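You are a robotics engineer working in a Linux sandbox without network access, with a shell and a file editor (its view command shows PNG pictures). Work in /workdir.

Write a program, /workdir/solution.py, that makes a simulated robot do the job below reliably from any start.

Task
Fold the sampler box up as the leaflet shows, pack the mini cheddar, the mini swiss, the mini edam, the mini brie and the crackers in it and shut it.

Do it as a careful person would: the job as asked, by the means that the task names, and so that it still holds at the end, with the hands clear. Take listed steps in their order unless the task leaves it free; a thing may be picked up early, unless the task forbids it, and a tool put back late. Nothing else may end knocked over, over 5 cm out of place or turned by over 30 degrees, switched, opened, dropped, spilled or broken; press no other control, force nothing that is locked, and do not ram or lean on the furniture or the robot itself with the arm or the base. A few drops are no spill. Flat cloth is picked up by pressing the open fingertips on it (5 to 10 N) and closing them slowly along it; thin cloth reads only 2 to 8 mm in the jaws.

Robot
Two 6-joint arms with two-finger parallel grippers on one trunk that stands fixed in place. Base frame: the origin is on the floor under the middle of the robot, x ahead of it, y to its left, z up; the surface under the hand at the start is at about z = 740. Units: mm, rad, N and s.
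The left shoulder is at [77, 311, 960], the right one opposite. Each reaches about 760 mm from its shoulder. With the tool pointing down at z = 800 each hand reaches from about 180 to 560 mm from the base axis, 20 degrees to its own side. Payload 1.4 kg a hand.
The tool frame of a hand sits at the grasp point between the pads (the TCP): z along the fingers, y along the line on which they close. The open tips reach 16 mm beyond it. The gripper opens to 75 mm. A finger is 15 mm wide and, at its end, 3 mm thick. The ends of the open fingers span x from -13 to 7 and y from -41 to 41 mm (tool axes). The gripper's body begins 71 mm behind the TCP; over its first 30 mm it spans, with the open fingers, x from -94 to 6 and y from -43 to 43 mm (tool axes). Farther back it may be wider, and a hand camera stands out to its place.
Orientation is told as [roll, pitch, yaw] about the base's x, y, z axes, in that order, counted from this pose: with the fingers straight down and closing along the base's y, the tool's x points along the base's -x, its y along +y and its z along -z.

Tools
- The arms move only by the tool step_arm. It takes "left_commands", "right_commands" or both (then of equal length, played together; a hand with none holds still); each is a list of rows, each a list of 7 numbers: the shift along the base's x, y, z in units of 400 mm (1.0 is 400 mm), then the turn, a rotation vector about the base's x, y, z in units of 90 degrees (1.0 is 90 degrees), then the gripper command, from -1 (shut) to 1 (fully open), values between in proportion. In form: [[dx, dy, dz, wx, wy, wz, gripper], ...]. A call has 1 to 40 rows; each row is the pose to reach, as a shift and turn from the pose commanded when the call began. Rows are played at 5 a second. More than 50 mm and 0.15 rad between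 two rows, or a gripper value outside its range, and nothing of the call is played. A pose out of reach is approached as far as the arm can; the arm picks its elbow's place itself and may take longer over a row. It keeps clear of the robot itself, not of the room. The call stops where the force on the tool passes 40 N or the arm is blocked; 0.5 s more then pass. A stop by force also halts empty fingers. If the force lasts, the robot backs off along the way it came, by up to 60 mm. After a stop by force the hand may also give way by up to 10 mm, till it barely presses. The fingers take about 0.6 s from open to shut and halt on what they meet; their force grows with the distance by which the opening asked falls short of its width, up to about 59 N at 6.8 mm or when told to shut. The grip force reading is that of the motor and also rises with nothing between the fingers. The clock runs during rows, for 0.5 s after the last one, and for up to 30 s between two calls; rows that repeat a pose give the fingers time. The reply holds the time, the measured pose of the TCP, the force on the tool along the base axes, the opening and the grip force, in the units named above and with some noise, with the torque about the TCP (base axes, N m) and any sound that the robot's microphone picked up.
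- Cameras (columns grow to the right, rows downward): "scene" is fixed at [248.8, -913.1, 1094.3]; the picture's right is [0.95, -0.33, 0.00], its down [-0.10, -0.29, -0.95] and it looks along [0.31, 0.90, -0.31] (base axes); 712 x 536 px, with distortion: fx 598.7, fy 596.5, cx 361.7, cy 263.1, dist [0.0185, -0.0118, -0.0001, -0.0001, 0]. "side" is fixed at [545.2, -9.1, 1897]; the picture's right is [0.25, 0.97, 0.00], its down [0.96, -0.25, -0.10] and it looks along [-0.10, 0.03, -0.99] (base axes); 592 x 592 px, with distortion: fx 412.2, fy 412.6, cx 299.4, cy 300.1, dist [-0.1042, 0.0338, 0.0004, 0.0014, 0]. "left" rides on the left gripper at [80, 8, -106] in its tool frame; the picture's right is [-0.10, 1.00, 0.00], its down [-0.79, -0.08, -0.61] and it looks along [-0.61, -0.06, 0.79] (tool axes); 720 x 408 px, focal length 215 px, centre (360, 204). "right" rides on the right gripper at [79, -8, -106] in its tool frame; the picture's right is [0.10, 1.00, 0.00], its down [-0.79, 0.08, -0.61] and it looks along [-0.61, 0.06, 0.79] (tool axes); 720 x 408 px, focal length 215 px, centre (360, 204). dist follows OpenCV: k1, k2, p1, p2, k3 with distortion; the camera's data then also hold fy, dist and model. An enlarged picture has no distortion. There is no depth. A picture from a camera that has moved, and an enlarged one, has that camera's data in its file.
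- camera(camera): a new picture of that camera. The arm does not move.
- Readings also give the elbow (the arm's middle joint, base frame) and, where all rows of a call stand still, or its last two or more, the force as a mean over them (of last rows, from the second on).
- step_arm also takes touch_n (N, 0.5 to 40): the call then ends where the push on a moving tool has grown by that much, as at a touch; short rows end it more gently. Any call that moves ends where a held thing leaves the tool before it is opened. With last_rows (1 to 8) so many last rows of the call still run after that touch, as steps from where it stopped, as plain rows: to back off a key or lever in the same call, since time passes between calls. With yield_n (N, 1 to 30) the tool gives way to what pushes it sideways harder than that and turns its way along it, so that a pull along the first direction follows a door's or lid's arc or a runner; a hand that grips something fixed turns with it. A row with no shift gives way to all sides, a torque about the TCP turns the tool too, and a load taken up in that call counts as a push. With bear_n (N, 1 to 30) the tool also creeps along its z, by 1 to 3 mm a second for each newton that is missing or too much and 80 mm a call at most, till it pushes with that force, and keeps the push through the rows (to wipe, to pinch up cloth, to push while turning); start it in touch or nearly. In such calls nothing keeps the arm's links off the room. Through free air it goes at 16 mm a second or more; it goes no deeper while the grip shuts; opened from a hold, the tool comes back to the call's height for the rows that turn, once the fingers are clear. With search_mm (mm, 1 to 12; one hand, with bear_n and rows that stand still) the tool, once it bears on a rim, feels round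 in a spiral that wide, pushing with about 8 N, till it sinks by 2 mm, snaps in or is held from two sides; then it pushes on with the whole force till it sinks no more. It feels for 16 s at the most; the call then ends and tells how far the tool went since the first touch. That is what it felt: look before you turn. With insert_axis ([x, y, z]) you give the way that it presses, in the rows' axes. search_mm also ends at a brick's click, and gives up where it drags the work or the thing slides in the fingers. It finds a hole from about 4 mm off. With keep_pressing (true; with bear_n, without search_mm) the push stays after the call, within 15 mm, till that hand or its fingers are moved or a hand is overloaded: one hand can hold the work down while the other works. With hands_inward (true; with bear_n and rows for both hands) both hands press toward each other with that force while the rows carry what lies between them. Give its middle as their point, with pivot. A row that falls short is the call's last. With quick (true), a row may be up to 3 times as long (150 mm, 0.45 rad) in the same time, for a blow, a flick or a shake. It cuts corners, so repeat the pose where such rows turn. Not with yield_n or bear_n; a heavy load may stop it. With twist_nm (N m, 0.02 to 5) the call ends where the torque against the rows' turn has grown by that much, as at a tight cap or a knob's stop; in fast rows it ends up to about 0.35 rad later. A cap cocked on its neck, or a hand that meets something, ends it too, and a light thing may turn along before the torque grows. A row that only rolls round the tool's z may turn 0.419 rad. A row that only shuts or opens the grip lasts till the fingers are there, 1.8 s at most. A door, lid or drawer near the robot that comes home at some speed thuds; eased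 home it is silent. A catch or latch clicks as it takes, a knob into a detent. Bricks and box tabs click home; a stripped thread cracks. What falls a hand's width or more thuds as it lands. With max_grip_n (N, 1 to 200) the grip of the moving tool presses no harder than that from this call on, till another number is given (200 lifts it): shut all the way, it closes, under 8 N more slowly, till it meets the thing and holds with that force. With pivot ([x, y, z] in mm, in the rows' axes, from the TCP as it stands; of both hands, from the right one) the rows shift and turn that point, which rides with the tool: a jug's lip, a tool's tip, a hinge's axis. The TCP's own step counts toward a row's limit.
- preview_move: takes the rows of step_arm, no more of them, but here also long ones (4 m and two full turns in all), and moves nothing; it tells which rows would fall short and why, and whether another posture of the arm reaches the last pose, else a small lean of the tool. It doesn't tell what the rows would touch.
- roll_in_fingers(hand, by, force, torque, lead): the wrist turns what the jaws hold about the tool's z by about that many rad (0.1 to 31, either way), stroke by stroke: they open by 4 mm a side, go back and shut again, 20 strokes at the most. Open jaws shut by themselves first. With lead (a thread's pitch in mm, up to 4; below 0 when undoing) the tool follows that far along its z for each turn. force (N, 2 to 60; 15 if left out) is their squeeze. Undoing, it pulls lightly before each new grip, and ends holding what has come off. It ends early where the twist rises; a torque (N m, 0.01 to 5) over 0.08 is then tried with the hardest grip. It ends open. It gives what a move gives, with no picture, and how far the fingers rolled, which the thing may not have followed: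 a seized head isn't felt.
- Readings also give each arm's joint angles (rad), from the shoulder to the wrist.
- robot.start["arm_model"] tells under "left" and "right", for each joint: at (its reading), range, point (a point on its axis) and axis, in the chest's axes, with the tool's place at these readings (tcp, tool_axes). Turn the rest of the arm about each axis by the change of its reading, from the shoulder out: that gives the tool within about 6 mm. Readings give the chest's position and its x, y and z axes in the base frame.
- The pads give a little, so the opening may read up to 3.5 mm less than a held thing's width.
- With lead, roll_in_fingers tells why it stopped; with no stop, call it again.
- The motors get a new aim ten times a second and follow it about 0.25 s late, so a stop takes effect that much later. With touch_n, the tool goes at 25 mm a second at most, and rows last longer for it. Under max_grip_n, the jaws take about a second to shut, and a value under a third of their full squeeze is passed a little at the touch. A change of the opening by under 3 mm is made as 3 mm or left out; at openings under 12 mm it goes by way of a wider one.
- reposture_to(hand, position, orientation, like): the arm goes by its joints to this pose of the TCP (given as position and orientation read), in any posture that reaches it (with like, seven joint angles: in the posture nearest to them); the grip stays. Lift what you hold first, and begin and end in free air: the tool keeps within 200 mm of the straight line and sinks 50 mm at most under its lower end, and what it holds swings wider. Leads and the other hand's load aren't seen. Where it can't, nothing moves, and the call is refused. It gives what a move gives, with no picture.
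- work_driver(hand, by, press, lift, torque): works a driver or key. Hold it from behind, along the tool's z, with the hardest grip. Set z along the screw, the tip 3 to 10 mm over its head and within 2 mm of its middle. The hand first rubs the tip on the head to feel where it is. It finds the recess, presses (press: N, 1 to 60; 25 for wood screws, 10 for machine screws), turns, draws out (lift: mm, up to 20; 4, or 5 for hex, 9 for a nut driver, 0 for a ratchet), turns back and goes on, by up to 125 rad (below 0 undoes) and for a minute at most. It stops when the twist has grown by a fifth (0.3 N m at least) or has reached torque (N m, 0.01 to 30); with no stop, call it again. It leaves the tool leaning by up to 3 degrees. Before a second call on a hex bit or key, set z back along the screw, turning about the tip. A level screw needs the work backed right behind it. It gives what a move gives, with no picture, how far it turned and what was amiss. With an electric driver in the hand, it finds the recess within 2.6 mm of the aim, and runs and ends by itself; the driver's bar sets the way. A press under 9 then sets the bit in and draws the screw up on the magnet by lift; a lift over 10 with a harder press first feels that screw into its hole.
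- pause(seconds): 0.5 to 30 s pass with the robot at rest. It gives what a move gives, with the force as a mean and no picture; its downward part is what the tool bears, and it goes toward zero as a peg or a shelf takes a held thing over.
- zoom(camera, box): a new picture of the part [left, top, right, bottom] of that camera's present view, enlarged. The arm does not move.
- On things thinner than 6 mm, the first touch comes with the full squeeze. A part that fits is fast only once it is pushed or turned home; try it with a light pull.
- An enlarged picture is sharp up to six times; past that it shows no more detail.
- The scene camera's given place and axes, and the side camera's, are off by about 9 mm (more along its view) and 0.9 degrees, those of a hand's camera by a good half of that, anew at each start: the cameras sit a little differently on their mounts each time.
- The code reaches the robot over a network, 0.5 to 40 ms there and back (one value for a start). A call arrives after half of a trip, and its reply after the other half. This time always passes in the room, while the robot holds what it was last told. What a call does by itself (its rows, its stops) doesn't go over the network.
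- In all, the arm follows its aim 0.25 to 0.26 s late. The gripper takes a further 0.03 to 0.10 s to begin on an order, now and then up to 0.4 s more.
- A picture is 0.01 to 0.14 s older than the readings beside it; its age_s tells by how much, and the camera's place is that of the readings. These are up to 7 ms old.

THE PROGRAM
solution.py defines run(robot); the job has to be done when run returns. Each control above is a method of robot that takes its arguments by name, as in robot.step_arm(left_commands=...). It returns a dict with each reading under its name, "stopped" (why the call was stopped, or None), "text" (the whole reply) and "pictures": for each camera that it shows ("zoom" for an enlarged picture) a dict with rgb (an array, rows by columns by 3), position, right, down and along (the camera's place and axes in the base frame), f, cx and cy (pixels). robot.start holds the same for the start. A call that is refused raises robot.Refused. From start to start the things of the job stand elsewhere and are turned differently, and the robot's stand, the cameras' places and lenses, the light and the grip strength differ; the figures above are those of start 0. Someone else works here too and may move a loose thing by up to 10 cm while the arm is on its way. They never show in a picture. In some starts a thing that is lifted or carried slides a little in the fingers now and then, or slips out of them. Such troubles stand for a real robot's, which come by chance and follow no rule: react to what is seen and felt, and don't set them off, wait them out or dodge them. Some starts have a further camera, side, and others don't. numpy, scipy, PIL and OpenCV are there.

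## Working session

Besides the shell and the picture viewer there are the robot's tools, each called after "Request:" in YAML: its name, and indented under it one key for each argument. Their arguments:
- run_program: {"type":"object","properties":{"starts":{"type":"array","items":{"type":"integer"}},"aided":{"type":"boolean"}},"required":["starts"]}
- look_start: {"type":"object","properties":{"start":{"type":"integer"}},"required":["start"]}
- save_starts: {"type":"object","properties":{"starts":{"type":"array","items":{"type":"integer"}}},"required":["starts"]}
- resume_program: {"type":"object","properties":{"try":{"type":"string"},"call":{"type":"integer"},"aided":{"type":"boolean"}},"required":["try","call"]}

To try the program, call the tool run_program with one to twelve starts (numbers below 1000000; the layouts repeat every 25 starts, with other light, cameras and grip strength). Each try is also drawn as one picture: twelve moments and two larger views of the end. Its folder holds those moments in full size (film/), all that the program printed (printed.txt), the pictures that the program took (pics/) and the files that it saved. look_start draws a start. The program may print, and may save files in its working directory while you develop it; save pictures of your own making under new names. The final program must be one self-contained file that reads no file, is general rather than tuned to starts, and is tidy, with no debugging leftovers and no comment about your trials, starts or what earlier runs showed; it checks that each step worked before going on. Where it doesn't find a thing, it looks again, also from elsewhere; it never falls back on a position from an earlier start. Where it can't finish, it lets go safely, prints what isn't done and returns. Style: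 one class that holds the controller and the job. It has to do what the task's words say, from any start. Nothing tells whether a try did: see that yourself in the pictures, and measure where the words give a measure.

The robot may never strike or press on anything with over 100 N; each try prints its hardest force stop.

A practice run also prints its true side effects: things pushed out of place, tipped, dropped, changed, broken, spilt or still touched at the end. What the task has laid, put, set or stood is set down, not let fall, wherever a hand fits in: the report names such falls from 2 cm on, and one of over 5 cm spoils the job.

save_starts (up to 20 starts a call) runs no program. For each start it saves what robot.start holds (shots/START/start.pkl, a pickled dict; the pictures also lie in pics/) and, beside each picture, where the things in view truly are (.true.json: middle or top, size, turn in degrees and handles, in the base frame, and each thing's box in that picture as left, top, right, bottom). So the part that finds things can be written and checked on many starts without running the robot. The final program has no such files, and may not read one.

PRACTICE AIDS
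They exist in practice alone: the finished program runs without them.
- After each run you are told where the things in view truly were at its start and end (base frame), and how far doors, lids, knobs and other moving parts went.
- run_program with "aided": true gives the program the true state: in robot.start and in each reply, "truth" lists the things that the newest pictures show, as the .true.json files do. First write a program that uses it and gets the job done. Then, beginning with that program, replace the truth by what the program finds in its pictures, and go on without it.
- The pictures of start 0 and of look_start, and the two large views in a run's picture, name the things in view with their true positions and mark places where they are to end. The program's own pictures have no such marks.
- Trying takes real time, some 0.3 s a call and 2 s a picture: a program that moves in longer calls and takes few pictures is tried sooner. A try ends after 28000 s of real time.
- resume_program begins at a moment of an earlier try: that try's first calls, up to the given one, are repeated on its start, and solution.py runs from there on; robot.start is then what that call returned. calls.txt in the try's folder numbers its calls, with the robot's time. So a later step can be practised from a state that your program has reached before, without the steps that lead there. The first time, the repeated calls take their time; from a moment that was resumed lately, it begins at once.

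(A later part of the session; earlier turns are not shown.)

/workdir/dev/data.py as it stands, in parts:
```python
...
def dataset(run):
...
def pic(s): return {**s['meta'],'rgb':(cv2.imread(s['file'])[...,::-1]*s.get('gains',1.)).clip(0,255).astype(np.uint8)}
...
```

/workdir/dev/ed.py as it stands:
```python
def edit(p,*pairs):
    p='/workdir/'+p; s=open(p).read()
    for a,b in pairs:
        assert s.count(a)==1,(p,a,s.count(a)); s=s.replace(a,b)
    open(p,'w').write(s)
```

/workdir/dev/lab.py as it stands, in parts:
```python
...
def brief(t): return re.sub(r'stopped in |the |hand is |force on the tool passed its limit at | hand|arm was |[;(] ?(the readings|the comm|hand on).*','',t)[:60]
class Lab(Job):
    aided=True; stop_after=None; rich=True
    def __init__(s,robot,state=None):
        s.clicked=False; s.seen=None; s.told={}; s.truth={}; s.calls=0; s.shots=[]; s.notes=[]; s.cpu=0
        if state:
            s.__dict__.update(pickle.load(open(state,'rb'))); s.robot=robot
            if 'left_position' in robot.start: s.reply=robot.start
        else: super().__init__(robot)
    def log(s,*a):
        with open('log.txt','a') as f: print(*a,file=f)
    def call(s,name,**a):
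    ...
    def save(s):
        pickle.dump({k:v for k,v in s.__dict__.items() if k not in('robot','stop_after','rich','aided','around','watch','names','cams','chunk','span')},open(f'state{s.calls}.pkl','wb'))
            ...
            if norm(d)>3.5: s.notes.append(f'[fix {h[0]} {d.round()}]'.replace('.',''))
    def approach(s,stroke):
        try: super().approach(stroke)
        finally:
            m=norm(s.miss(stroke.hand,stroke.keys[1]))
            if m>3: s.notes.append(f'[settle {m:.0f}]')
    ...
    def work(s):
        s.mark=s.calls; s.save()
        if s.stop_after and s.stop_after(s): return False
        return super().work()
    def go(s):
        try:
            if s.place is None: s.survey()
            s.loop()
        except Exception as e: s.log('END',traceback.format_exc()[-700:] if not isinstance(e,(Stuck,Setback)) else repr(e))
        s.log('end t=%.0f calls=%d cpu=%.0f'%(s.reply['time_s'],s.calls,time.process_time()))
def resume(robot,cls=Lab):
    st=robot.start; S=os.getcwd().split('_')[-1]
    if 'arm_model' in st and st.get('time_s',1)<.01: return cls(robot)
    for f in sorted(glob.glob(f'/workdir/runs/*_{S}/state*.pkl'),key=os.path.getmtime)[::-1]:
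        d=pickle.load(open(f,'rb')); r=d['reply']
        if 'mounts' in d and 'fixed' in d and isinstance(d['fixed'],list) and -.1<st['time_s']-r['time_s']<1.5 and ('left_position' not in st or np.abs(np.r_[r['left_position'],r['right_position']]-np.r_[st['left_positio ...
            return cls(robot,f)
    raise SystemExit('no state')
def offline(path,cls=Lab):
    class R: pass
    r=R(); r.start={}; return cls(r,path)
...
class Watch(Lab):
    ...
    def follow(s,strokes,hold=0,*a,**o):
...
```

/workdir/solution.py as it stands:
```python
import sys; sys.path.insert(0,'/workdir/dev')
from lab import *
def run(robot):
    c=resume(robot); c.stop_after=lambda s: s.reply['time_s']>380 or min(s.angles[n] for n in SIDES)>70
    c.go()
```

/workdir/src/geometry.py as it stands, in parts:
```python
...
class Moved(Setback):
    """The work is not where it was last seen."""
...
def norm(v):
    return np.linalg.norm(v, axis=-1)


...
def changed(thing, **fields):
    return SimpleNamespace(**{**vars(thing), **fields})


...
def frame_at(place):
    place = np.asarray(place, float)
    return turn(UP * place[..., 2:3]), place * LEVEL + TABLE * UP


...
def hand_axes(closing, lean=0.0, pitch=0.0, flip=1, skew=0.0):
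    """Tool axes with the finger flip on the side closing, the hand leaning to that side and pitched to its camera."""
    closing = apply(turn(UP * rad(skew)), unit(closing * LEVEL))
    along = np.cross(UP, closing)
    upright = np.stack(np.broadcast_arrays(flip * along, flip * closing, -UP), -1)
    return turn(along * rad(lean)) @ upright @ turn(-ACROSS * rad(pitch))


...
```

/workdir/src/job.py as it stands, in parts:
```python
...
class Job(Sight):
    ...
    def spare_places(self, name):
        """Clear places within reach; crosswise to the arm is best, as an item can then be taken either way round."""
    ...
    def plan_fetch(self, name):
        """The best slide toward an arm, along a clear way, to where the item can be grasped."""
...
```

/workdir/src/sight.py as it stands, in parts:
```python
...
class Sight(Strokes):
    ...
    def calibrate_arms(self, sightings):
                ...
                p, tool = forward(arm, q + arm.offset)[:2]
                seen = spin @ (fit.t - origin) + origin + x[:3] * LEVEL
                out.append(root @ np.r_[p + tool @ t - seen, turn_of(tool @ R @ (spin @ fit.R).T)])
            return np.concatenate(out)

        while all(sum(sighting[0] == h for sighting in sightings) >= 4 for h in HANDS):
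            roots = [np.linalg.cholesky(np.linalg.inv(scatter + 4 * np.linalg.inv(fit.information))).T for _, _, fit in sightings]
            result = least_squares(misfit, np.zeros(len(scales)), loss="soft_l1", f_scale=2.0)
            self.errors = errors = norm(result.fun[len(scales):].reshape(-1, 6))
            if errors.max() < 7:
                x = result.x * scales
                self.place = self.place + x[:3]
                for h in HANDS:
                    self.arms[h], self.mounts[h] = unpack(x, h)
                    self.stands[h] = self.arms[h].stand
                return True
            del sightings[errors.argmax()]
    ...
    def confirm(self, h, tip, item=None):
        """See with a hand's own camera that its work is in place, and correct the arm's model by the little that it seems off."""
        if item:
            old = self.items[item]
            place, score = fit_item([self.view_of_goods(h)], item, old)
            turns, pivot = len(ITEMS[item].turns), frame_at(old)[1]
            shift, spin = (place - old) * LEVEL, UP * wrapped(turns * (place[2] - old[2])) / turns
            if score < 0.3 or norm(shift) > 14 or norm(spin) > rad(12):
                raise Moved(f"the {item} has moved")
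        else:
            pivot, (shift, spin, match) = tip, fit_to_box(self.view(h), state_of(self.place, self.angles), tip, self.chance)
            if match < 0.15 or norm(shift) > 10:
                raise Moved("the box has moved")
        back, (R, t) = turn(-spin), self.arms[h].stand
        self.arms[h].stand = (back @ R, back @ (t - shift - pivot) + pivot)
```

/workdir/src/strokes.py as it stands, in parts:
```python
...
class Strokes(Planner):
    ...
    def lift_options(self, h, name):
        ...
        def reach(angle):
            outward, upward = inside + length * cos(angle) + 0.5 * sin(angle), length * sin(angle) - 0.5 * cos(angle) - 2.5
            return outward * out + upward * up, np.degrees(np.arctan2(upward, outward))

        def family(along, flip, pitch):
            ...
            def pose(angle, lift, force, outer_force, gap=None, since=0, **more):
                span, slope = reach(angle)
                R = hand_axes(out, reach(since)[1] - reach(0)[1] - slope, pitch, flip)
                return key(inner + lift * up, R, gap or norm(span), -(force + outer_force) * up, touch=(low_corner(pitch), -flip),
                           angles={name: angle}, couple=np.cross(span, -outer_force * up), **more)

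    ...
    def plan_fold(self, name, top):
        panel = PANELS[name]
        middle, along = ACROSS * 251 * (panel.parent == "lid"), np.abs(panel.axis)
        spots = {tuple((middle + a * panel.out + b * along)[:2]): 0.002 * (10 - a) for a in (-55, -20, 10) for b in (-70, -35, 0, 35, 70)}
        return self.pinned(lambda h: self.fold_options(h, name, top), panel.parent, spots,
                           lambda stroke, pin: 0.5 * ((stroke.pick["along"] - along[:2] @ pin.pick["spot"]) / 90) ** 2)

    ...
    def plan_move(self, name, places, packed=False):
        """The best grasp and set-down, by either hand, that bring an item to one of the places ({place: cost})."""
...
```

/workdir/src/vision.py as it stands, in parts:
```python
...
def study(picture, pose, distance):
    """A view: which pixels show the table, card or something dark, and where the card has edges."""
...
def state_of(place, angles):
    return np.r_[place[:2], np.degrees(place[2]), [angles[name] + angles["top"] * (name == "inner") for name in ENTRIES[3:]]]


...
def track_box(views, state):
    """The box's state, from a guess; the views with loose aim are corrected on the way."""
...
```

```bash
cd /workdir; cat > dev/build.py <<'E'
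"""Merge src/ into one file: python dev/build.py [target]"""
import re,sys
HEAD='''"""Fold the sampler box, pack the goods in it and shut it.

The program looks before each step: it fits a model of the creased card to the pictures, picks the next step that the
leaflet allows, plans it as strokes of the fingertips, plays them, and looks again to see what came of it.
Lengths are in mm, forces in N, crease angles in degrees and all other angles in rad unless named otherwise.
"""
'''
top,body=[],[]
for name in 'geometry vision rig planner strokes sight job'.split():
    s=open(f'/workdir/src/{name}.py').read()
    s=re.sub(r'^from \w+ import \*\n','',s,flags=re.M)
    parts=re.split(r'^class (?:Rig|Planner|Strokes|Sight|Job)\b.*:\n',s,flags=re.M)
    if parts[0].strip():
        if name=='strokes': top.append('# ------------------------------------------------------------------ the folds\n\n'+parts[0].strip('\n'))
        elif name=='job': top[-1]+='\n'+parts[0].strip('\n')
        else: top.append(parts[0].strip('\n'))
    body+=[p.strip('\n') for p in parts[1:]]
s=HEAD+'\n\n\n'.join(top)+'\n\n\nclass SamplerBoxJob:\n    """The controller of both arms, and the job."""\n\n'+'\n\n'.join(body)+'\n\n\ndef run(robot):\n    SamplerBoxJob(robot).run()\n'
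s=re.sub(r'^ *self\.tightest = .*\n','',s,flags=re.M).replace('self.errors = errors','errors')
compile(s,'solution','exec')
open(sys.argv[1] if len(sys.argv)>1 else '/workdir/solution.py','w').write(s); print(s.count('\n'),'lines')
E
python dev/build.py /tmp/sol.py; cd /tmp; /usr/bin/time -v python -c "
import sol" 2>&1 | grep -E "Maximum res|Elapsed"; free -m; cd /workdir/dev; cat > mem.py <<'E'
from data import *
import resource
c=offline('/workdir/runs/092_start0/state341.pkl')
print(resource.getrusage(0).ru_maxrss/1e3)
r=[r for r in dataset('092_start0') if r['kind']=='observe'][-1]
views=[changed(study(pic(s),s['pose'],norm(s['pose'][1]-frame_at(c.place)[1])),loose=s['cam'] in HANDS) for s in r['shots']]
track_box(views,state_of(c.place,c.angles)); print(resource.getrusage(0).ru_maxrss/1e3)
c.plan_fold('side-',152); print(resource.getrusage(0).ru_maxrss/1e3)
c.plan_fetch('swiss'); print(resource.getrusage(0).ru_maxrss/1e3)
c.plan_move('swiss',c.spare_places('swiss')); print(resource.getrusage(0).ru_maxrss/1e3)
E
python mem.py; du -sh /workdir/runs; df -h /workdir | tail -1
```

```text
2314 lines
               total        used        free      shared  buff/cache   available
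Mem:            3984         354        3503          13         352        3630
Swap:              0           0           0
97.532
240.5
242.292
242.292
242.292
2.0G	/workdir/runs
/dev/vda        252G  3.7G   78G   5% /
```

```bash
cd /workdir; cat dev/ed.py; python - <<'E'
import sys; sys.path.insert(0,'/workdir/dev')
from ed import edit
edit('src/strokes.py',("R = hand_axes(out, reach(since)[1] - reach(0)[1] - slope, pitch, flip)","R = hand_axes(out, reach(since)[1] - reach(0)[1] - slope + self.overlean * (outer_force > 0), pitch, flip)"))
edit('src/sight.py',("""                raise Moved("the box has moved")
""","""                raise Moved("the box has moved")
            shift, spin = shift / 2, spin / 2
"""))
edit('dev/lab.py',("    aided=True; stop_after=None; rich=True\n","    aided=True; stop_after=None; rich=True; overlean=2\n"),
("        s.mark=s.calls; s.save()\n","        s.mark=s.calls; s.overlean=int(np.random.default_rng(s.calls).choice([0,2,4])); s.save()\n"),
("    def approach(s,stroke):","""    def follow(s,strokes,*a,**k):
        super().follow(strokes,*a,**k); h=next(iter(strokes))
        if sys._getframe(1).f_code.co_name=='lift' and len(strokes[h])>5: s.notes.append(f'nip{s.overlean}:{s.gap(h):.0f}')
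    def approach(s,stroke):"""),
("cpu=%.0f'%(s.reply['time_s'],s.calls,time.process_time())","cpu=%.0f mb=%.0f'%(s.reply['time_s'],s.calls,time.process_time(),__import__('resource').getrusage(0).ru_maxrss/1e3)"))
E
cat > solution.py <<'E'
import sys; sys.path.insert(0,'/workdir/dev')
from lab import *
def run(robot):
    c=resume(robot)
    c.go()
E
```

```text
def edit(p,*pairs):
    p='/workdir/'+p; s=open(p).read()
    for a,b in pairs:
        assert s.count(a)==1,(p,a,s.count(a)); s=s.replace(a,b)
    open(p,'w').write(s)
```

Request:
run_program:
  starts: [0,1,2,3,5,9,11,16,17,22]
  aided: true

```text
start 0: the program ran to its end; ended at 405 s after 872 calls; force stops 0; side effects: sampler is still touched; sampler front is still touched; picture: runs/093_start0/film.png
truly, at the start (base frame, mm): sampler box middle [439.0, -1.0, 741.0], turned 148.0 degrees; mini cheddar middle [345.0, 285.0, 751.0], turned -123.0 degrees; sampler box inside top [438.0, -2.0, 743.0], turned 148.0 degrees; mini swiss middle [327.0, -412.0, 751.0], turned -27.0 degrees; mini edam middle [714.0, 122.0, 751.0], turned -161.0 degrees; mini brie middle [580.0, 319.0, 751.0], turned -156.0 degrees; crackers middle [579.0, -403.0, 751.0], turned -84.0 degrees; sampler box back wall middle [372.0, -110.0, 741.0], turned to -0.0 degrees (shut 90.0, open 0.0); sampler box lid middle [308.0, -215.0, 741.0], turned to 0.0 degrees (shut 90.0, open 0.0); sampler box right lid wing middle [210.0, -159.0, 741.0], turned to 0.0 degrees (shut 90.0, open 0.0); sampler box right back ear middle [268.0, -45.0, 741.0], turned to 0.0 degrees (shut 90.0, open 0.0); sampler box left lid wing middle [402.0, -277.0, 741.0], turned to 0.0 degrees (shut 90.0, open 0.0); sampler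 box lid flap middle [246.0, -316.0, 741.0], turned to 0.0 degrees (shut 90.0, open 0.0); sampler box left back ear middle [477.0, -174.0, 741.0], turned to 0.0 degrees (shut 90.0, open 0.0); sampler box right side middle [334.0, 64.0, 741.0], turned to 0.0 degrees (shut 90.0, open 0.0); sampler box left side middle [544.0, -65.0, 741.0], turned to 0.0 degrees (shut 90.0, open 0.0)
truly, at the end (base frame, mm): sampler box middle [378.0, 26.0, 741.0], turned -178.0 degrees; mini cheddar middle [396.0, 412.0, 751.0], turned 108.0 degrees; sampler box inside top [378.0, 24.0, 743.0], turned -178.0 degrees; mini swiss middle [377.0, -459.0, 751.0], turned 65.0 degrees; mini edam middle [714.0, 122.0, 751.0], turned -161.0 degrees; mini brie middle [580.0, 319.0, 751.0], turned -156.0 degrees; crackers middle [579.0, -403.0, 751.0], turned -84.0 degrees; sampler box front wall middle [373.0, 154.0, 741.0], turned to -0.0 degrees (shut 90.0, open 0.0); sampler box right front ear middle [258.0, 143.0, 767.0], turned to -37.7 degrees (shut 90.0, open 0.0); sampler box wall top middle [372.0, 184.0, 741.0], turned to 0.0 degrees (shut 90.0, open 0.0); sampler box inner wall middle [371.0, 213.0, 742.0], turned to 0.0 degrees (shut 90.0, open 0.0); sampler box left front ear middle [445.0, 126.0, 772.0], turned to 90.0 degrees (shut 90.0, open 0.0); sampler box right side middle [280.0, 22.0, 768.0], turned to 86.8 degrees (shut 90.0, open 0.0); sampler box left side middle [478.0, 29.0, 768.0], turned to 82.3 degrees (shut 90.0, open 0.0); sampler box right back ear middle [266.0, -100.0, 767.0], turned to -37.8 degrees (shut 90.0, open 0.0); sampler box back wall middle [382.0, -103.0, 742.0], turned to -0.0 degrees (shut 90.0, open 0.0)
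truly, parts that move: sampler box back wall turns from 90 (shut) to 0 (open) degrees: -0 at the start, -0.1 to 0.1 on the way, -0 at the end; sampler box lid turns from 90 (shut) to 0 (open) degrees: 0 at the start, -0.1 to 0.1 on the way, -0 at the end; sampler box right lid wing turns from 90 (shut) to 0 (open) degrees: 0 at the start, 0 to 0 on the way, 0 at the end; sampler box right back ear turns from 90 (shut) to 0 (open) degrees: 0 at the start, -76.1 to 0 on the way, -37.8 at the end; sampler box left lid wing turns from 90 (shut) to 0 (open) degrees: 0 at the start, 0 to 0.2 on the way, 0.2 at the end; sampler box lid flap turns from 90 (shut) to 0 (open) degrees: 0 at the start, 0 to 0 on the way, 0 at the end; sampler box left back ear turns from 90 (shut) to 0 (open) degrees: 0 at the start, -74.1 to 0 on the way, -35.9 at the end; sampler box right side turns from 90 (shut) to 0 (open) degrees: 0 at the start, 0 to 160.5 on the way, 86.8 at the end
 no room for its move
Setback: the arm has no room for its move
Setback: the arm has no room for its move
Setback: the arm has no room for its move
Setback: the arm has no room for its move
Setback: the arm has no room for its move
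Setback: the arm has no room for its move
Setback: the arm has no room for its move
Setback: the arm has no room for its move
Setback: the arm has no room for its move
Setback: the arm has no room for its move
Setback: the arm has no room for its move
Setback: the arm has no room for its move
Setback: the arm has no room for its move
Setback: the arm has no room for its move
Setback: the arm has no room for its move
Setback: the arm has no room for its move
Setback: the arm has no room for its move
Setback: the arm has no room for its move
Setback: the arm has no room for its move
Setback: the arm has no room for its move
Setback: the arm has no room for its move
Setback: the arm has no room for its move
Setback: the arm has no room for its move
Setback: the arm has no room for its move
Setback: the arm has no room for its move
Setback: the arm has no room for its move
Setback: the arm has no room for its move
Setback: the arm has no room for its move
Setback: the arm has no room for its move
Setback: the arm has no room for its move
Setback: the arm has no room for its move
Setback: the arm has no room for its move
Setback: the arm has no room for its move
Setback: the arm has no room for its move
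Setback: the arm has no room for its move
Setback: the arm has no room for its move
Setback: the arm has no room for its move
Setback: the arm has no room for its move
Setback: the arm has no room for its move
Setback: the arm has no room for its move
Setback: the arm has no room for its move
Setback: the arm has no room for its move
Setback: the arm has no room for its move
Setback: the arm has no room for its move
Setback: the arm has no room for its move
Setback: the arm has no room for its move
Setback: the arm has no room for its move
Setback: the arm has no room for its move
Setback: the arm has no room for its move
Setback: the arm has no room for its move
Setback: the arm has no room for its move
Setback: the arm has no room for its move
Setback: the arm has no room for its move
Setback: the arm has no room for its move
Setback: the arm has no room for its move
Setback: the arm has no room for its move
Setback: the arm has no room for its move
Setback: the arm has no room for its move
Setback: the arm has no room for its move

start 1: the program ran to its end; ended at 674 s after 1382 calls; force stops 0; side effects: none; picture: runs/093_start1/film.png
truly, at the start (base frame, mm): sampler box middle [494.0, 104.0, 741.0], turned 171.0 degrees; mini cheddar middle [467.0, 421.0, 751.0], turned -42.0 degrees; sampler box inside top [494.0, 102.0, 743.0], turned 171.0 degrees; mini swiss middle [376.0, -403.0, 751.0], turned -103.0 degrees; mini edam middle [569.0, 448.0, 751.0], turned -120.0 degrees; mini brie middle [684.0, 353.0, 751.0], turned -113.0 degrees; crackers middle [493.0, -392.0, 751.0], turned 117.0 degrees; sampler box right side middle [372.0, 123.0, 741.0], turned to 0.0 degrees (shut 90.0, open 0.0); sampler box right front ear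 middle [392.0, 249.0, 741.0], turned to -0.0 degrees (shut 90.0, open 0.0); sampler box lid flap middle [436.0, -261.0, 741.0], turned to 0.0 degrees (shut 90.0, open 0.0); sampler box right back ear middle [352.0, -3.0, 741.0], turned to 0.0 degrees (shut 90.0, open 0.0); sampler box front wall middle [514.0, 231.0, 741.0], turned to -0.0 degrees (shut 90.0, open 0.0); sampler box wall top middle [518.0, 260.0, 741.0], turned to -0.0 degrees (shut 90.0, open 0.0); sampler box inner wall middle [523.0, 289.0, 741.0], turned to 0.0 degrees (shut 90.0, open 0.0); sampler box back wall middle [474.0, -23.0, 741.0], turned to -0.0 degrees (shut 90.0, open 0.0); sampler box lid middle [455.0, -144.0, 741.0], turned to 0.0 degrees (shut 90.0, open 0.0)
truly, at the end (base frame, mm): sampler box middle [416.0, 15.0, 742.0], turned 180.0 degrees; mini cheddar middle [467.0, 421.0, 751.0], turned -42.0 degrees; sampler box inside top [416.0, 14.0, 743.0], turned 180.0 degrees; mini swiss middle [383.0, -499.0, 751.0], turned 59.0 degrees; mini edam middle [569.0, 448.0, 751.0], turned -120.0 degrees; mini brie middle [684.0, 353.0, 751.0], turned -113.0 degrees; crackers middle [485.0, -440.0, 751.0], turned 72.0 degrees; sampler box left front ear middle [525.0, 141.0, 766.0], turned to -10.9 degrees (shut 90.0, open 0.0); sampler box inner wall middle [417.0, 203.0, 742.0], turned to -0.0 degrees (shut 90.0, open 0.0); sampler box wall top middle [417.0, 173.0, 742.0], turned to 0.6 degrees (shut 90.0, open 0.0); sampler box front wall middle [416.0, 143.0, 742.0], turned to -0.0 degrees (shut 90.0, open 0.0); sampler box left side middle [519.0, 15.0, 767.0], turned to 74.8 degrees (shut 90.0, open 0.0); sampler box right front ear middle [306.0, 142.0, 766.0], turned to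 -19.3 degrees (shut 90.0, open 0.0); sampler box lid flap middle [413.0, -355.0, 742.0], turned to 0.0 degrees (shut 90.0, open 0.0); sampler box right lid wing middle [301.0, -239.0, 742.0], turned to 0.0 degrees (shut 90.0, open 0.0); sampler box lid middle [414.0, -236.0, 741.0], turned to 0.0 degrees (shut 90.0, open 0.0)
truly, parts that move: sampler box right side turns from 90 (shut) to 0 (open) degrees: 0 at the start, 0 to 153.4 on the way, 79.4 at the end; sampler box right front ear turns from 90 (shut) to 0 (open) degrees: -0 at the start, -50 to -0 on the way, -19.3 at the end; sampler box lid flap turns from 90 (shut) to 0 (open) degrees: 0 at the start, 0 to 0 on the way, 0 at the end; sampler box right back ear turns from 90 (shut) to 0 (open) degrees: 0 at the start, -52.2 to 0 on the way, -22.9 at the end; sampler box front wall turns from 90 (shut) to 0 (open) degrees: -0 at the start, -0 to 0.7 on the way, -0 at the end; sampler box wall top turns from 90 (shut) to 0 (open) degrees: -0 at the start, -0 to 0.6 on the way, 0.6 at the end; sampler box inner wall turns from 90 (shut) to 0 (open) degrees: 0 at the start, 0 to 0 on the way, -0 at the end; sampler box back wall turns from 90 (shut) to 0 (open) degrees: -0 at the start, -1.2 to 0.3 on the way, -0 at the end
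 no room for its move
Setback: the arm has no room for its move
Setback: the arm has no room for its move
Setback: the arm has no room for its move
Setback: the arm has no room for its move
Setback: the arm has no room for its move
Setback: the arm has no room for its move
Setback: the arm has no room for its move
Setback: the arm has no room for its move
Setback: the arm has no room for its move
Setback: the arm has no room for its move
Setback: the arm has no room for its move
Setback: the arm has no room for its move
Setback: the arm has no room for its move
Setback: the arm has no room for its move
Setback: the arm has no room for its move
Setback: the arm has no room for its move
Setback: the arm has no room for its move
Setback: the arm has no room for its move
Setback: the arm has no room for its move
Setback: the arm has no room for its move
Setback: the arm has no room for its move
Setback: the arm has no room for its move
Setback: the arm has no room for its move
Setback: the arm has no room for its move
Setback: the arm has no room for its move
Setback: the arm has no room for its move
Setback: the arm has no room for its move
Setback: the arm has no room for its move
Setback: the arm has no room for its move
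Setback: the arm has no room for its move
Setback: the arm has no room for its move
Setback: the arm has no room for its move
Setback: the arm has no room for its move
Setback: the arm has no room for its move
Setback: the arm has no room for its move
Setback: the arm has no room for its move
Setback: the arm has no room for its move
Setback: the arm has no room for its move
Setback: the arm has no room for its move
Setback: the arm has no room for its move
Setback: the arm has no room for its move
Setback: the arm has no room for its move
Setback: the arm has no room for its move
Setback: the arm has no room for its move
Setback: the arm has no room for its move
Setback: the arm has no room for its move
Setback: the arm has no room for its move
Setback: the arm has no room for its move
Setback: the arm has no room for its move
Setback: the arm has no room for its move
Setback: the arm has no room for its move
Setback: the arm has no room for its move
Setback: the arm has no room for its move
Setback: the arm has no room for its move
Setback: the arm has no room for its move
Setback: the arm has no room for its move
Setback: the arm has no room for its move
Setback: the arm has no room for its move
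Setback: the arm has no room for its move

start 2: the program ran to its end; ended at 1628 s after 2031 calls; force stops 1, the hardest at 40 N; side effects: mini crackers broken; picture: runs/093_start2/film.png
truly, at the start (base frame, mm): sampler box middle [425.0, 175.0, 741.0], turned 171.0 degrees; mini cheddar middle [343.0, 463.0, 751.0], turned -178.0 degrees; sampler box inside top [425.0, 174.0, 743.0], turned 171.0 degrees; mini swiss middle [614.0, -177.0, 751.0], turned -42.0 degrees; mini edam middle [471.0, 564.0, 751.0], turned -122.0 degrees; mini brie middle [695.0, 445.0, 751.0], turned -143.0 degrees; crackers middle [382.0, -305.0, 751.0], turned 34.0 degrees; sampler box right side middle [303.0, 195.0, 741.0], turned to 0.0 degrees (shut 90.0, open 0.0); sampler box right front ear middle [324.0, 321.0, 741.0], turned to -0.0 degrees (shut 90.0, open 0.0); sampler box front wall middle [446.0, 302.0, 741.0], turned to -0.0 degrees (shut 90.0, open 0.0); sampler box wall top middle [450.0, 331.0, 741.0], turned to -0.0 degrees (shut 90.0, open 0.0); sampler box inner wall middle [455.0, 360.0, 741.0], turned to -0.0 degrees (shut 90.0, open 0.0); sampler box right back ear middle [283.0, 69.0, 741.0], turned to 0.0 degrees (shut 90.0, open 0.0); sampler box lid flap middle [365.0, -190.0, 741.0], turned to 0.0 degrees (shut 90.0, open 0.0); sampler box back wall middle [404.0, 49.0, 741.0], turned to -0.0 degrees (shut 90.0, open 0.0); sampler box left front ear middle [567.0, 281.0, 741.0], turned to -0.0 degrees (shut 90.0, open 0.0)
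truly, at the end (base frame, mm): sampler box middle [401.0, 110.0, 742.0], turned 169.0 degrees; mini cheddar middle [343.0, 463.0, 751.0], turned -178.0 degrees; sampler box inside top [400.0, 108.0, 743.0], turned 169.0 degrees; mini swiss middle [526.0, -458.0, 751.0], turned 45.0 degrees; mini edam middle [471.0, 564.0, 751.0], turned -122.0 degrees; mini brie middle [695.0, 445.0, 751.0], turned -143.0 degrees; crackers middle [381.0, -457.0, 751.0], turned 65.0 degrees; sampler box wall top middle [419.0, 207.0, 795.0], turned to 81.1 degrees (shut 90.0, open 0.0); sampler box lid flap middle [333.0, -254.0, 742.0], turned to 0.2 degrees (shut 90.0, open 0.0); sampler box front wall middle [420.0, 210.0, 768.0], turned to 89.5 degrees (shut 90.0, open 0.0); sampler box inner wall middle [418.0, 203.0, 769.0], turned to 98.1 degrees (shut 90.0, open 0.0); sampler box right side middle [305.0, 128.0, 768.0], turned to 88.9 degrees (shut 90.0, open 0.0); sampler box right lid wing middle [257.0, -122.0, 761.0], turned to 70.6 degrees (shut 90.0, open 0.0); sampler box lid middle [355.0, -137.0, 741.0], turned to 0.1 degrees (shut 90.0, open 0.0); sampler box left lid wing middle [444.0, -157.0, 763.0], turned to 91.0 degrees (shut 90.0, open 0.0); sampler box right back ear middle [315.0, 22.0, 769.0], turned to 82.1 degrees (shut 90.0, open 0.0)
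truly, parts that move: sampler box right side turns from 90 (shut) to 0 (open) degrees: 0 at the start, 0 to 160.3 on the way, 88.9 at the end; sampler box right front ear turns from 90 (shut) to 0 (open) degrees: -0 at the start, -75.9 to 172 on the way, 89.6 at the end; sampler box front wall turns from 90 (shut) to 0 (open) degrees: -0 at the start, -0.1 to 90.5 on the way, 89.5 at the end; sampler box wall top turns from 90 (shut) to 0 (open) degrees: -0 at the start, -0.2 to 97.9 on the way, 81.1 at the end; sampler box inner wall turns from 90 (shut) to 0 (open) degrees: -0 at the start, -0.1 to 108.5 on the way, 98.1 at the end; sampler box right back ear turns from 90 (shut) to 0 (open) degrees: 0 at the start, -75.9 to 160.4 on the way, 82.1 at the end; sampler box lid flap turns from 90 (shut) to 0 (open) degrees: 0 at the start, 0 to 0.2 on the way, 0.2 at the end; sampler box back wall turns from 90 (shut) to 0 (open) degrees: -0 at the start, -1.3 to 0.3 on the way, -0.1 at the end
Setback: stopped in row 10 (left hand): the force on the tool passed its limit at 40 N (the readings are from after the stop); the commanded pose is now the measured one
Setback: the hand is held off its way
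Setback: the hand is held off its way

start 3: the program ran to its end; ended at 2208 s after 2680 calls; force stops 0; side effects: none; picture: runs/093_start3/film.png
truly, at the start (base frame, mm): sampler box middle [441.0, -62.0, 741.0], turned -166.0 degrees; mini cheddar middle [425.0, 234.0, 751.0], turned -41.0 degrees; sampler box inside top [441.0, -63.0, 743.0], turned -166.0 degrees; mini swiss middle [297.0, -288.0, 751.0], turned -74.0 degrees; mini edam middle [635.0, 233.0, 751.0], turned -65.0 degrees; mini brie middle [505.0, 339.0, 751.0], turned -116.0 degrees; crackers middle [574.0, -518.0, 751.0], turned -179.0 degrees; sampler box right back ear middle [353.0, -216.0, 741.0], turned to 0.0 degrees (shut 90.0, open 0.0); sampler box right side middle [322.0, -92.0, 741.0], turned to 0.0 degrees (shut 90.0, open 0.0); sampler box back wall middle [473.0, -186.0, 741.0], turned to -0.0 degrees (shut 90.0, open 0.0); sampler box right lid wing middle [395.0, -336.0, 741.0], turned to 0.0 degrees (shut 90.0, open 0.0); sampler box lid middle [503.0, -305.0, 741.0], turned to 0.0 degrees (shut 90.0, open 0.0); sampler box right front ear middle [290.0, 32.0, 741.0], turned to -0.0 degrees (shut 90.0, open 0.0); sampler box left back ear middle [592.0, -155.0, 741.0], turned to 0.0 degrees (shut 90.0, open 0.0); sampler box front wall middle [409.0, 63.0, 741.0], turned to -0.0 degrees (shut 90.0, open 0.0); sampler box left lid wing middle [614.0, -280.0, 741.0], turned to 0.0 degrees (shut 90.0, open 0.0)
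truly, at the end (base frame, mm): sampler box middle [405.0, 21.0, 741.0], turned 178.0 degrees; mini swiss middle [364.0, 68.0, 754.0], turned -179.0 degrees; crackers middle [361.0, -32.0, 754.0], turned 178.0 degrees; sampler box lid flap middle [407.0, 83.0, 917.0], turned to 39.5 degrees (shut 90.0, open 0.0); sampler box right front ear middle [340.0, 121.0, 768.0], turned to 89.6 degrees (shut 90.0, open 0.0); sampler box wall top middle [408.0, 120.0, 795.0], turned to 81.4 degrees (shut 90.0, open 0.0); sampler box front wall middle [408.0, 123.0, 768.0], turned to 89.5 degrees (shut 90.0, open 0.0); sampler box inner wall middle [408.0, 116.0, 769.0], turned to 97.7 degrees (shut 90.0, open 0.0); sampler box right back ear middle [335.0, -76.0, 768.0], turned to 89.0 degrees (shut 90.0, open 0.0); sampler box back wall middle [402.0, -84.0, 768.0], turned to 81.9 degrees (shut 90.0, open 0.0); sampler box lid middle [404.0, -13.0, 855.0], turned to 58.6 degrees (shut 90.0, open 0.0); sampler box right lid wing middle [314.0, 5.0, 842.0], turned to 93.4 degrees (shut 90.0, open 0.0); sampler box right side middle [308.0, 24.0, 768.0], turned to 89.1 degrees (shut 90.0, open 0.0)
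truly, parts that move: sampler box right back ear turns from 90 (shut) to 0 (open) degrees: 0 at the start, -74.3 to 164.6 on the way, 89 at the end; sampler box right side turns from 90 (shut) to 0 (open) degrees: 0 at the start, 0 to 159.9 on the way, 89.1 at the end; sampler box back wall turns from 90 (shut) to 0 (open) degrees: -0 at the start, -0.1 to 90.5 on the way, 81.9 at the end; sampler box right lid wing turns from 90 (shut) to 0 (open) degrees: 0 at the start, 0 to 172 on the way, 93.4 at the end; sampler box lid turns from 90 (shut) to 0 (open) degrees: 0 at the start, -1.6 to 89 on the way, 58.6 at the end; sampler box right front ear turns from 90 (shut) to 0 (open) degrees: -0 at the start, -74.3 to 172 on the way, 89.6 at the end; sampler box left back ear turns from 90 (shut) to 0 (open) degrees: 0 at the start, -67.5 to 172 on the way, 89.4 at the end; sampler box front wall turns from 90 (shut) to 0 (open) degrees: -0 at the start, -0.2 to 90.5 on the way, 89.5 at the end
Setback: the arm has no room for its move
Setback: the hand is held off its way
Setback: no way to fold the back ear+
Setback: no way to fold the back ear+
Setback: no way to fold the back ear+
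Setback: no way to fold the back ear+
Setback: no way to fold the back ear+

start 5: the program ran to its end; ended at 1740 s after 2197 calls; force stops 3, the hardest at 75 N; side effects: none; picture: runs/093_start5/film.png
truly, at the start (base frame, mm): sampler box middle [438.0, 59.0, 741.0], turned -171.0 degrees; mini cheddar middle [356.0, 334.0, 751.0], turned 90.0 degrees; sampler box inside top [438.0, 57.0, 743.0], turned -171.0 degrees; mini swiss middle [461.0, -445.0, 751.0], turned 161.0 degrees; mini edam middle [405.0, 482.0, 751.0], turned 4.0 degrees; mini brie middle [542.0, 371.0, 751.0], turned 10.0 degrees; crackers middle [657.0, -446.0, 751.0], turned -143.0 degrees; sampler box right front ear middle [297.0, 166.0, 741.0], turned to -0.0 degrees (shut 90.0, open 0.0); sampler box front wall middle [418.0, 185.0, 741.0], turned to -0.0 degrees (shut 90.0, open 0.0); sampler box wall top middle [414.0, 215.0, 741.0], turned to -0.0 degrees (shut 90.0, open 0.0); sampler box inner wall middle [409.0, 244.0, 741.0], turned to 0.0 degrees (shut 90.0, open 0.0); sampler box right side middle [316.0, 40.0, 741.0], turned to 0.0 degrees (shut 90.0, open 0.0); sampler box left front ear middle [540.0, 203.0, 741.0], turned to -0.0 degrees (shut 90.0, open 0.0); sampler box lid flap middle [495.0, -307.0, 741.0], turned to 0.0 degrees (shut 90.0, open 0.0); sampler box left side middle [560.0, 77.0, 741.0], turned to 0.0 degrees (shut 90.0, open 0.0); sampler box right back ear middle [336.0, -86.0, 741.0], turned to 0.0 degrees (shut 90.0, open 0.0)
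truly, at the end (base frame, mm): sampler box middle [400.0, 30.0, 741.0], turned -179.0 degrees; mini cheddar middle [316.0, 393.0, 751.0], turned 88.0 degrees; sampler box inside top [400.0, 28.0, 743.0], turned -179.0 degrees; mini swiss middle [354.0, 71.0, 754.0], turned -177.0 degrees; mini edam middle [436.0, 74.0, 754.0], turned 2.0 degrees; mini brie middle [532.0, 456.0, 751.0], turned 108.0 degrees; crackers middle [358.0, -19.0, 754.0], turned 178.0 degrees; sampler box lid flap middle [403.0, -288.0, 885.0], turned to 56.3 degrees (shut 90.0, open 0.0); sampler box right lid wing middle [312.0, -196.0, 836.0], turned to 94.9 degrees (shut 90.0, open 0.0); sampler box lid middle [402.0, -202.0, 815.0], turned to -1.2 degrees (shut 90.0, open 0.0); sampler box left lid wing middle [491.0, -194.0, 835.0], turned to 97.9 degrees (shut 90.0, open 0.0); sampler box wall top middle [399.0, 128.0, 795.0], turned to 80.6 degrees (shut 90.0, open 0.0); sampler box front wall middle [399.0, 131.0, 768.0], turned to 89.5 degrees (shut 90.0, open 0.0); sampler box inner wall middle [399.0, 124.0, 770.0], turned to 98.6 degrees (shut 90.0, open 0.0); sampler box right back ear middle [333.0, -69.0, 769.0], turned to 90.6 degrees (shut 90.0, open 0.0); sampler box back wall middle [401.0, -95.0, 755.0], turned to 30.4 degrees (shut 90.0, open 0.0)
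truly, parts that move: sampler box right front ear turns from 90 (shut) to 0 (open) degrees: -0 at the start, -60.5 to 172 on the way, 89.6 at the end; sampler box front wall turns from 90 (shut) to 0 (open) degrees: -0 at the start, -0.1 to 92.6 on the way, 89.5 at the end; sampler box wall top turns from 90 (shut) to 0 (open) degrees: -0 at the start, -0.1 to 101.3 on the way, 80.6 at the end; sampler box inner wall turns from 90 (shut) to 0 (open) degrees: 0 at the start, -0.1 to 109.2 on the way, 98.6 at the end; sampler box right side turns from 90 (shut) to 0 (open) degrees: 0 at the start, 0 to 155.5 on the way, 88.8 at the end; sampler box left front ear turns from 90 (shut) to 0 (open) degrees: -0 at the start, -48.1 to 165.6 on the way, 89.6 at the end; sampler box lid flap turns from 90 (shut) to 0 (open) degrees: 0 at the start, 0 to 101.1 on the way, 56.3 at the end; sampler box left side turns from 90 (shut) to 0 (open) degrees: 0 at the start, 0 to 152.9 on the way, 88.7 at the end
Setback: stopped in row 8 (left hand): the force on the tool passed its limit at 40 N (the readings are from after the stop); the commanded pose is now the measured one
Setback: stopped in row 9 (right hand): the force on the tool passed its limit at 75 N (the readings are from after the stop); the commanded pose is now the measured one
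Setback: the cheddar has moved
Setback: the hand is held off its way
Setback: stopped in row 6 (left hand): the force on the tool passed its limit at 40 N (the readings are from after the stop); the commanded pose is now the measured one
Setback: no way to find all the goods
Setback: no way to find all the goods

start 9: the program ran to its end; ended at 1761 s after 2145 calls; force stops 1, the hardest at 40 N; side effects: none; picture: runs/093_start9/film.png
truly, at the start (base frame, mm): sampler box middle [490.0, 57.0, 741.0], turned -171.0 degrees; mini cheddar middle [504.0, 468.0, 751.0], turned -63.0 degrees; sampler box inside top [490.0, 56.0, 743.0], turned -171.0 degrees; mini swiss middle [416.0, -429.0, 751.0], turned 102.0 degrees; mini edam middle [402.0, 340.0, 751.0], turned 66.0 degrees; mini brie middle [787.0, 362.0, 751.0], turned 114.0 degrees; crackers middle [608.0, -464.0, 751.0], turned -58.0 degrees; sampler box right lid wing middle [418.0, -212.0, 741.0], turned to 0.0 degrees (shut 90.0, open 0.0); sampler box lid flap middle [548.0, -308.0, 741.0], turned to 0.0 degrees (shut 90.0, open 0.0); sampler box inner wall middle [461.0, 242.0, 741.0], turned to 0.0 degrees (shut 90.0, open 0.0); sampler box lid middle [530.0, -191.0, 741.0], turned to 0.0 degrees (shut 90.0, open 0.0); sampler box right front ear middle [349.0, 164.0, 741.0], turned to -0.0 degrees (shut 90.0, open 0.0); sampler box right back ear middle [389.0, -88.0, 741.0], turned to 0.0 degrees (shut 90.0, open 0.0); sampler box wall top middle [465.0, 213.0, 741.0], turned to -0.0 degrees (shut 90.0, open 0.0); sampler box front wall middle [470.0, 184.0, 741.0], turned to -0.0 degrees (shut 90.0, open 0.0)
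truly, at the end (base frame, mm): sampler box middle [408.0, 21.0, 741.0], turned -179.0 degrees; mini cheddar middle [527.0, 364.0, 751.0], turned -120.0 degrees; sampler box inside top [408.0, 19.0, 743.0], turned -179.0 degrees; mini swiss middle [363.0, 61.0, 754.0], turned 180.0 degrees; mini edam middle [452.0, -28.0, 754.0], turned -1.0 degrees; mini brie middle [448.0, 67.0, 754.0], turned -1.0 degrees; crackers middle [365.0, -32.0, 754.0], turned 2.0 degrees; sampler box lid flap middle [412.0, -300.0, 880.0], turned to 55.5 degrees (shut 90.0, open 0.0); sampler box right lid wing middle [320.0, -207.0, 833.0], turned to 92.4 degrees (shut 90.0, open 0.0); sampler box lid middle [411.0, -212.0, 813.0], turned to -1.4 degrees (shut 90.0, open 0.0); sampler box left lid wing middle [501.0, -204.0, 833.0], turned to 95.2 degrees (shut 90.0, open 0.0); sampler box wall top middle [407.0, 120.0, 795.0], turned to 81.1 degrees (shut 90.0, open 0.0); sampler box right front ear middle [339.0, 119.0, 769.0], turned to 89.6 degrees (shut 90.0, open 0.0); sampler box front wall middle [407.0, 123.0, 768.0], turned to 89.5 degrees (shut 90.0, open 0.0); sampler box inner wall middle [407.0, 116.0, 769.0], turned to 98.0 degrees (shut 90.0, open 0.0); sampler box right back ear middle [341.0, -79.0, 769.0], turned to 87.8 degrees (shut 90.0, open 0.0)
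truly, parts that move: sampler box right lid wing turns from 90 (shut) to 0 (open) degrees: 0 at the start, 0 to 171.3 on the way, 92.4 at the end; sampler box lid flap turns from 90 (shut) to 0 (open) degrees: 0 at the start, 0 to 104 on the way, 55.5 at the end; sampler box inner wall turns from 90 (shut) to 0 (open) degrees: 0 at the start, 0 to 108.8 on the way, 98 at the end; sampler box lid turns from 90 (shut) to 0 (open) degrees: 0 at the start, -1.5 to 12.8 on the way, -1.4 at the end; sampler box right front ear turns from 90 (shut) to 0 (open) degrees: -0 at the start, -74.4 to 172 on the way, 89.6 at the end; sampler box right back ear turns from 90 (shut) to 0 (open) degrees: 0 at the start, -74.4 to 169.8 on the way, 87.8 at the end; sampler box wall top turns from 90 (shut) to 0 (open) degrees: -0 at the start, -0 to 103.9 on the way, 81.1 at the end; sampler box front wall turns from 90 (shut) to 0 (open) degrees: -0 at the start, -1.2 to 90.7 on the way, 89.5 at the end
Setback: stopped in row 2 (right hand): the force on the tool passed its limit at 40 N (the readings are from after the stop); the commanded pose is now the measured one
Setback: stopped in row 8 (right hand): the held thing left the tool; the commanded pose is now the measured one
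Setback: the hand is held off its way
Setback: stopped in row 10 (left hand): the held thing left the tool; the commanded pose is now the measured one
Setback: no way to find all the goods
Setback: no way to find all the goods

start 11: the program ran to its end; ended at 1387 s after 1857 calls; force stops 1, the hardest at 43 N; side effects: none; picture: runs/093_start11/film.png
truly, at the start (base frame, mm): sampler box middle [418.0, 6.0, 741.0], turned -168.0 degrees; mini cheddar middle [612.0, 175.0, 751.0], turned -37.0 degrees; sampler box inside top [418.0, 4.0, 743.0], turned -168.0 degrees; mini swiss middle [495.0, -439.0, 751.0], turned -144.0 degrees; mini edam middle [639.0, 376.0, 751.0], turned 49.0 degrees; mini brie middle [384.0, 341.0, 751.0], turned 163.0 degrees; crackers middle [702.0, -331.0, 751.0], turned 104.0 degrees; sampler box right front ear middle [270.0, 104.0, 741.0], turned to -0.0 degrees (shut 90.0, open 0.0); sampler box wall top middle [384.0, 160.0, 741.0], turned to -0.0 degrees (shut 90.0, open 0.0); sampler box front wall middle [390.0, 131.0, 741.0], turned to -0.0 degrees (shut 90.0, open 0.0); sampler box inner wall middle [378.0, 189.0, 741.0], turned to 0.0 degrees (shut 90.0, open 0.0); sampler box right side middle [298.0, -21.0, 741.0], turned to 0.0 degrees (shut 90.0, open 0.0); sampler box left front ear middle [511.0, 157.0, 741.0], turned to -0.0 degrees (shut 90.0, open 0.0); sampler box left side middle [538.0, 32.0, 741.0], turned to 0.0 degrees (shut 90.0, open 0.0); sampler box right lid wing middle [362.0, -268.0, 741.0], turned to 0.0 degrees (shut 90.0, open 0.0); sampler box right back ear middle [325.0, -145.0, 741.0], turned to 0.0 degrees (shut 90.0, open 0.0)
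truly, at the end (base frame, mm): sampler box middle [417.0, 102.0, 742.0], turned -179.0 degrees; mini cheddar middle [612.0, 175.0, 751.0], turned -37.0 degrees; sampler box inside top [417.0, 101.0, 743.0], turned -179.0 degrees; mini swiss middle [495.0, -439.0, 751.0], turned -144.0 degrees; mini edam middle [639.0, 376.0, 751.0], turned 49.0 degrees; mini brie middle [432.0, 414.0, 751.0], turned 161.0 degrees; crackers middle [702.0, -331.0, 751.0], turned 104.0 degrees; sampler box wall top middle [416.0, 236.0, 787.0], turned to 47.8 degrees (shut 90.0, open 0.0); sampler box inner wall middle [416.0, 210.0, 797.0], turned to 64.7 degrees (shut 90.0, open 0.0); sampler box right front ear middle [348.0, 201.0, 769.0], turned to 88.7 degrees (shut 90.0, open 0.0); sampler box front wall middle [416.0, 220.0, 763.0], turned to 52.0 degrees (shut 90.0, open 0.0); sampler box lid flap middle [421.0, -267.0, 742.0], turned to 0.1 degrees (shut 90.0, open 0.0); sampler box right lid wing middle [308.0, -154.0, 749.0], turned to 20.5 degrees (shut 90.0, open 0.0); sampler box left front ear middle [485.0, 203.0, 770.0], turned to 86.4 degrees (shut 90.0, open 0.0); sampler box right side middle [320.0, 101.0, 768.0], turned to 88.6 degrees (shut 90.0, open 0.0); sampler box lid middle [420.0, -149.0, 741.0], turned to 0.0 degrees (shut 90.0, open 0.0)
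truly, parts that move: sampler box right front ear turns from 90 (shut) to 0 (open) degrees: -0 at the start, -73.3 to 172 on the way, 88.7 at the end; sampler box wall top turns from 90 (shut) to 0 (open) degrees: -0 at the start, -0.5 to 101.6 on the way, 47.8 at the end; sampler box front wall turns from 90 (shut) to 0 (open) degrees: -0 at the start, -0.1 to 90.9 on the way, 52 at the end; sampler box inner wall turns from 90 (shut) to 0 (open) degrees: 0 at the start, -0.1 to 110.3 on the way, 64.7 at the end; sampler box right side turns from 90 (shut) to 0 (open) degrees: 0 at the start, 0 to 159.5 on the way, 88.6 at the end; sampler box left front ear turns from 90 (shut) to 0 (open) degrees: -0 at the start, -33.9 to 171.5 on the way, 86.4 at the end; sampler box left side turns from 90 (shut) to 0 (open) degrees: 0 at the start, 0 to 154 on the way, 85.9 at the end; sampler box right lid wing turns from 90 (shut) to 0 (open) degrees: 0 at the start, 0 to 49.6 on the way, 20.5 at the end
Setback: the hand is held off its way
Setback: the brie has moved
Setback: the hand is held off its way
Setback: the hand is held off its way
Setback: stopped in row 2 (left hand): the force on the tool passed its limit at 43 N (the readings are from after the stop); the commanded pose is now the measured one

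start 16: the program ran to its end; ended at 2101 s after 2563 calls; force stops 0; side effects: none; picture: runs/093_start16/film.png
truly, at the start (base frame, mm): sampler box middle [472.0, 34.0, 741.0], turned 167.0 degrees; mini cheddar middle [367.0, 348.0, 751.0], turned 68.0 degrees; sampler box inside top [471.0, 33.0, 743.0], turned 167.0 degrees; mini swiss middle [590.0, -463.0, 751.0], turned -112.0 degrees; mini edam middle [758.0, 274.0, 751.0], turned 6.0 degrees; mini brie middle [585.0, 476.0, 751.0], turned -6.0 degrees; crackers middle [715.0, -24.0, 751.0], turned 75.0 degrees; sampler box right back ear middle [323.0, -61.0, 741.0], turned to 0.0 degrees (shut 90.0, open 0.0); sampler box right front ear middle [382.0, 187.0, 741.0], turned to -0.0 degrees (shut 90.0, open 0.0); sampler box right side middle [352.0, 63.0, 741.0], turned to 0.0 degrees (shut 90.0, open 0.0); sampler box right lid wing middle [303.0, -188.0, 741.0], turned to 0.0 degrees (shut 90.0, open 0.0); sampler box back wall middle [442.0, -91.0, 741.0], turned to -0.0 degrees (shut 90.0, open 0.0); sampler box front wall middle [501.0, 159.0, 741.0], turned to -0.0 degrees (shut 90.0, open 0.0); sampler box wall top middle [508.0, 188.0, 741.0], turned to -0.0 degrees (shut 90.0, open 0.0); sampler box inner wall middle [515.0, 217.0, 741.0], turned to 0.0 degrees (shut 90.0, open 0.0); sampler box lid middle [414.0, -210.0, 741.0], turned to 0.0 degrees (shut 90.0, open 0.0)
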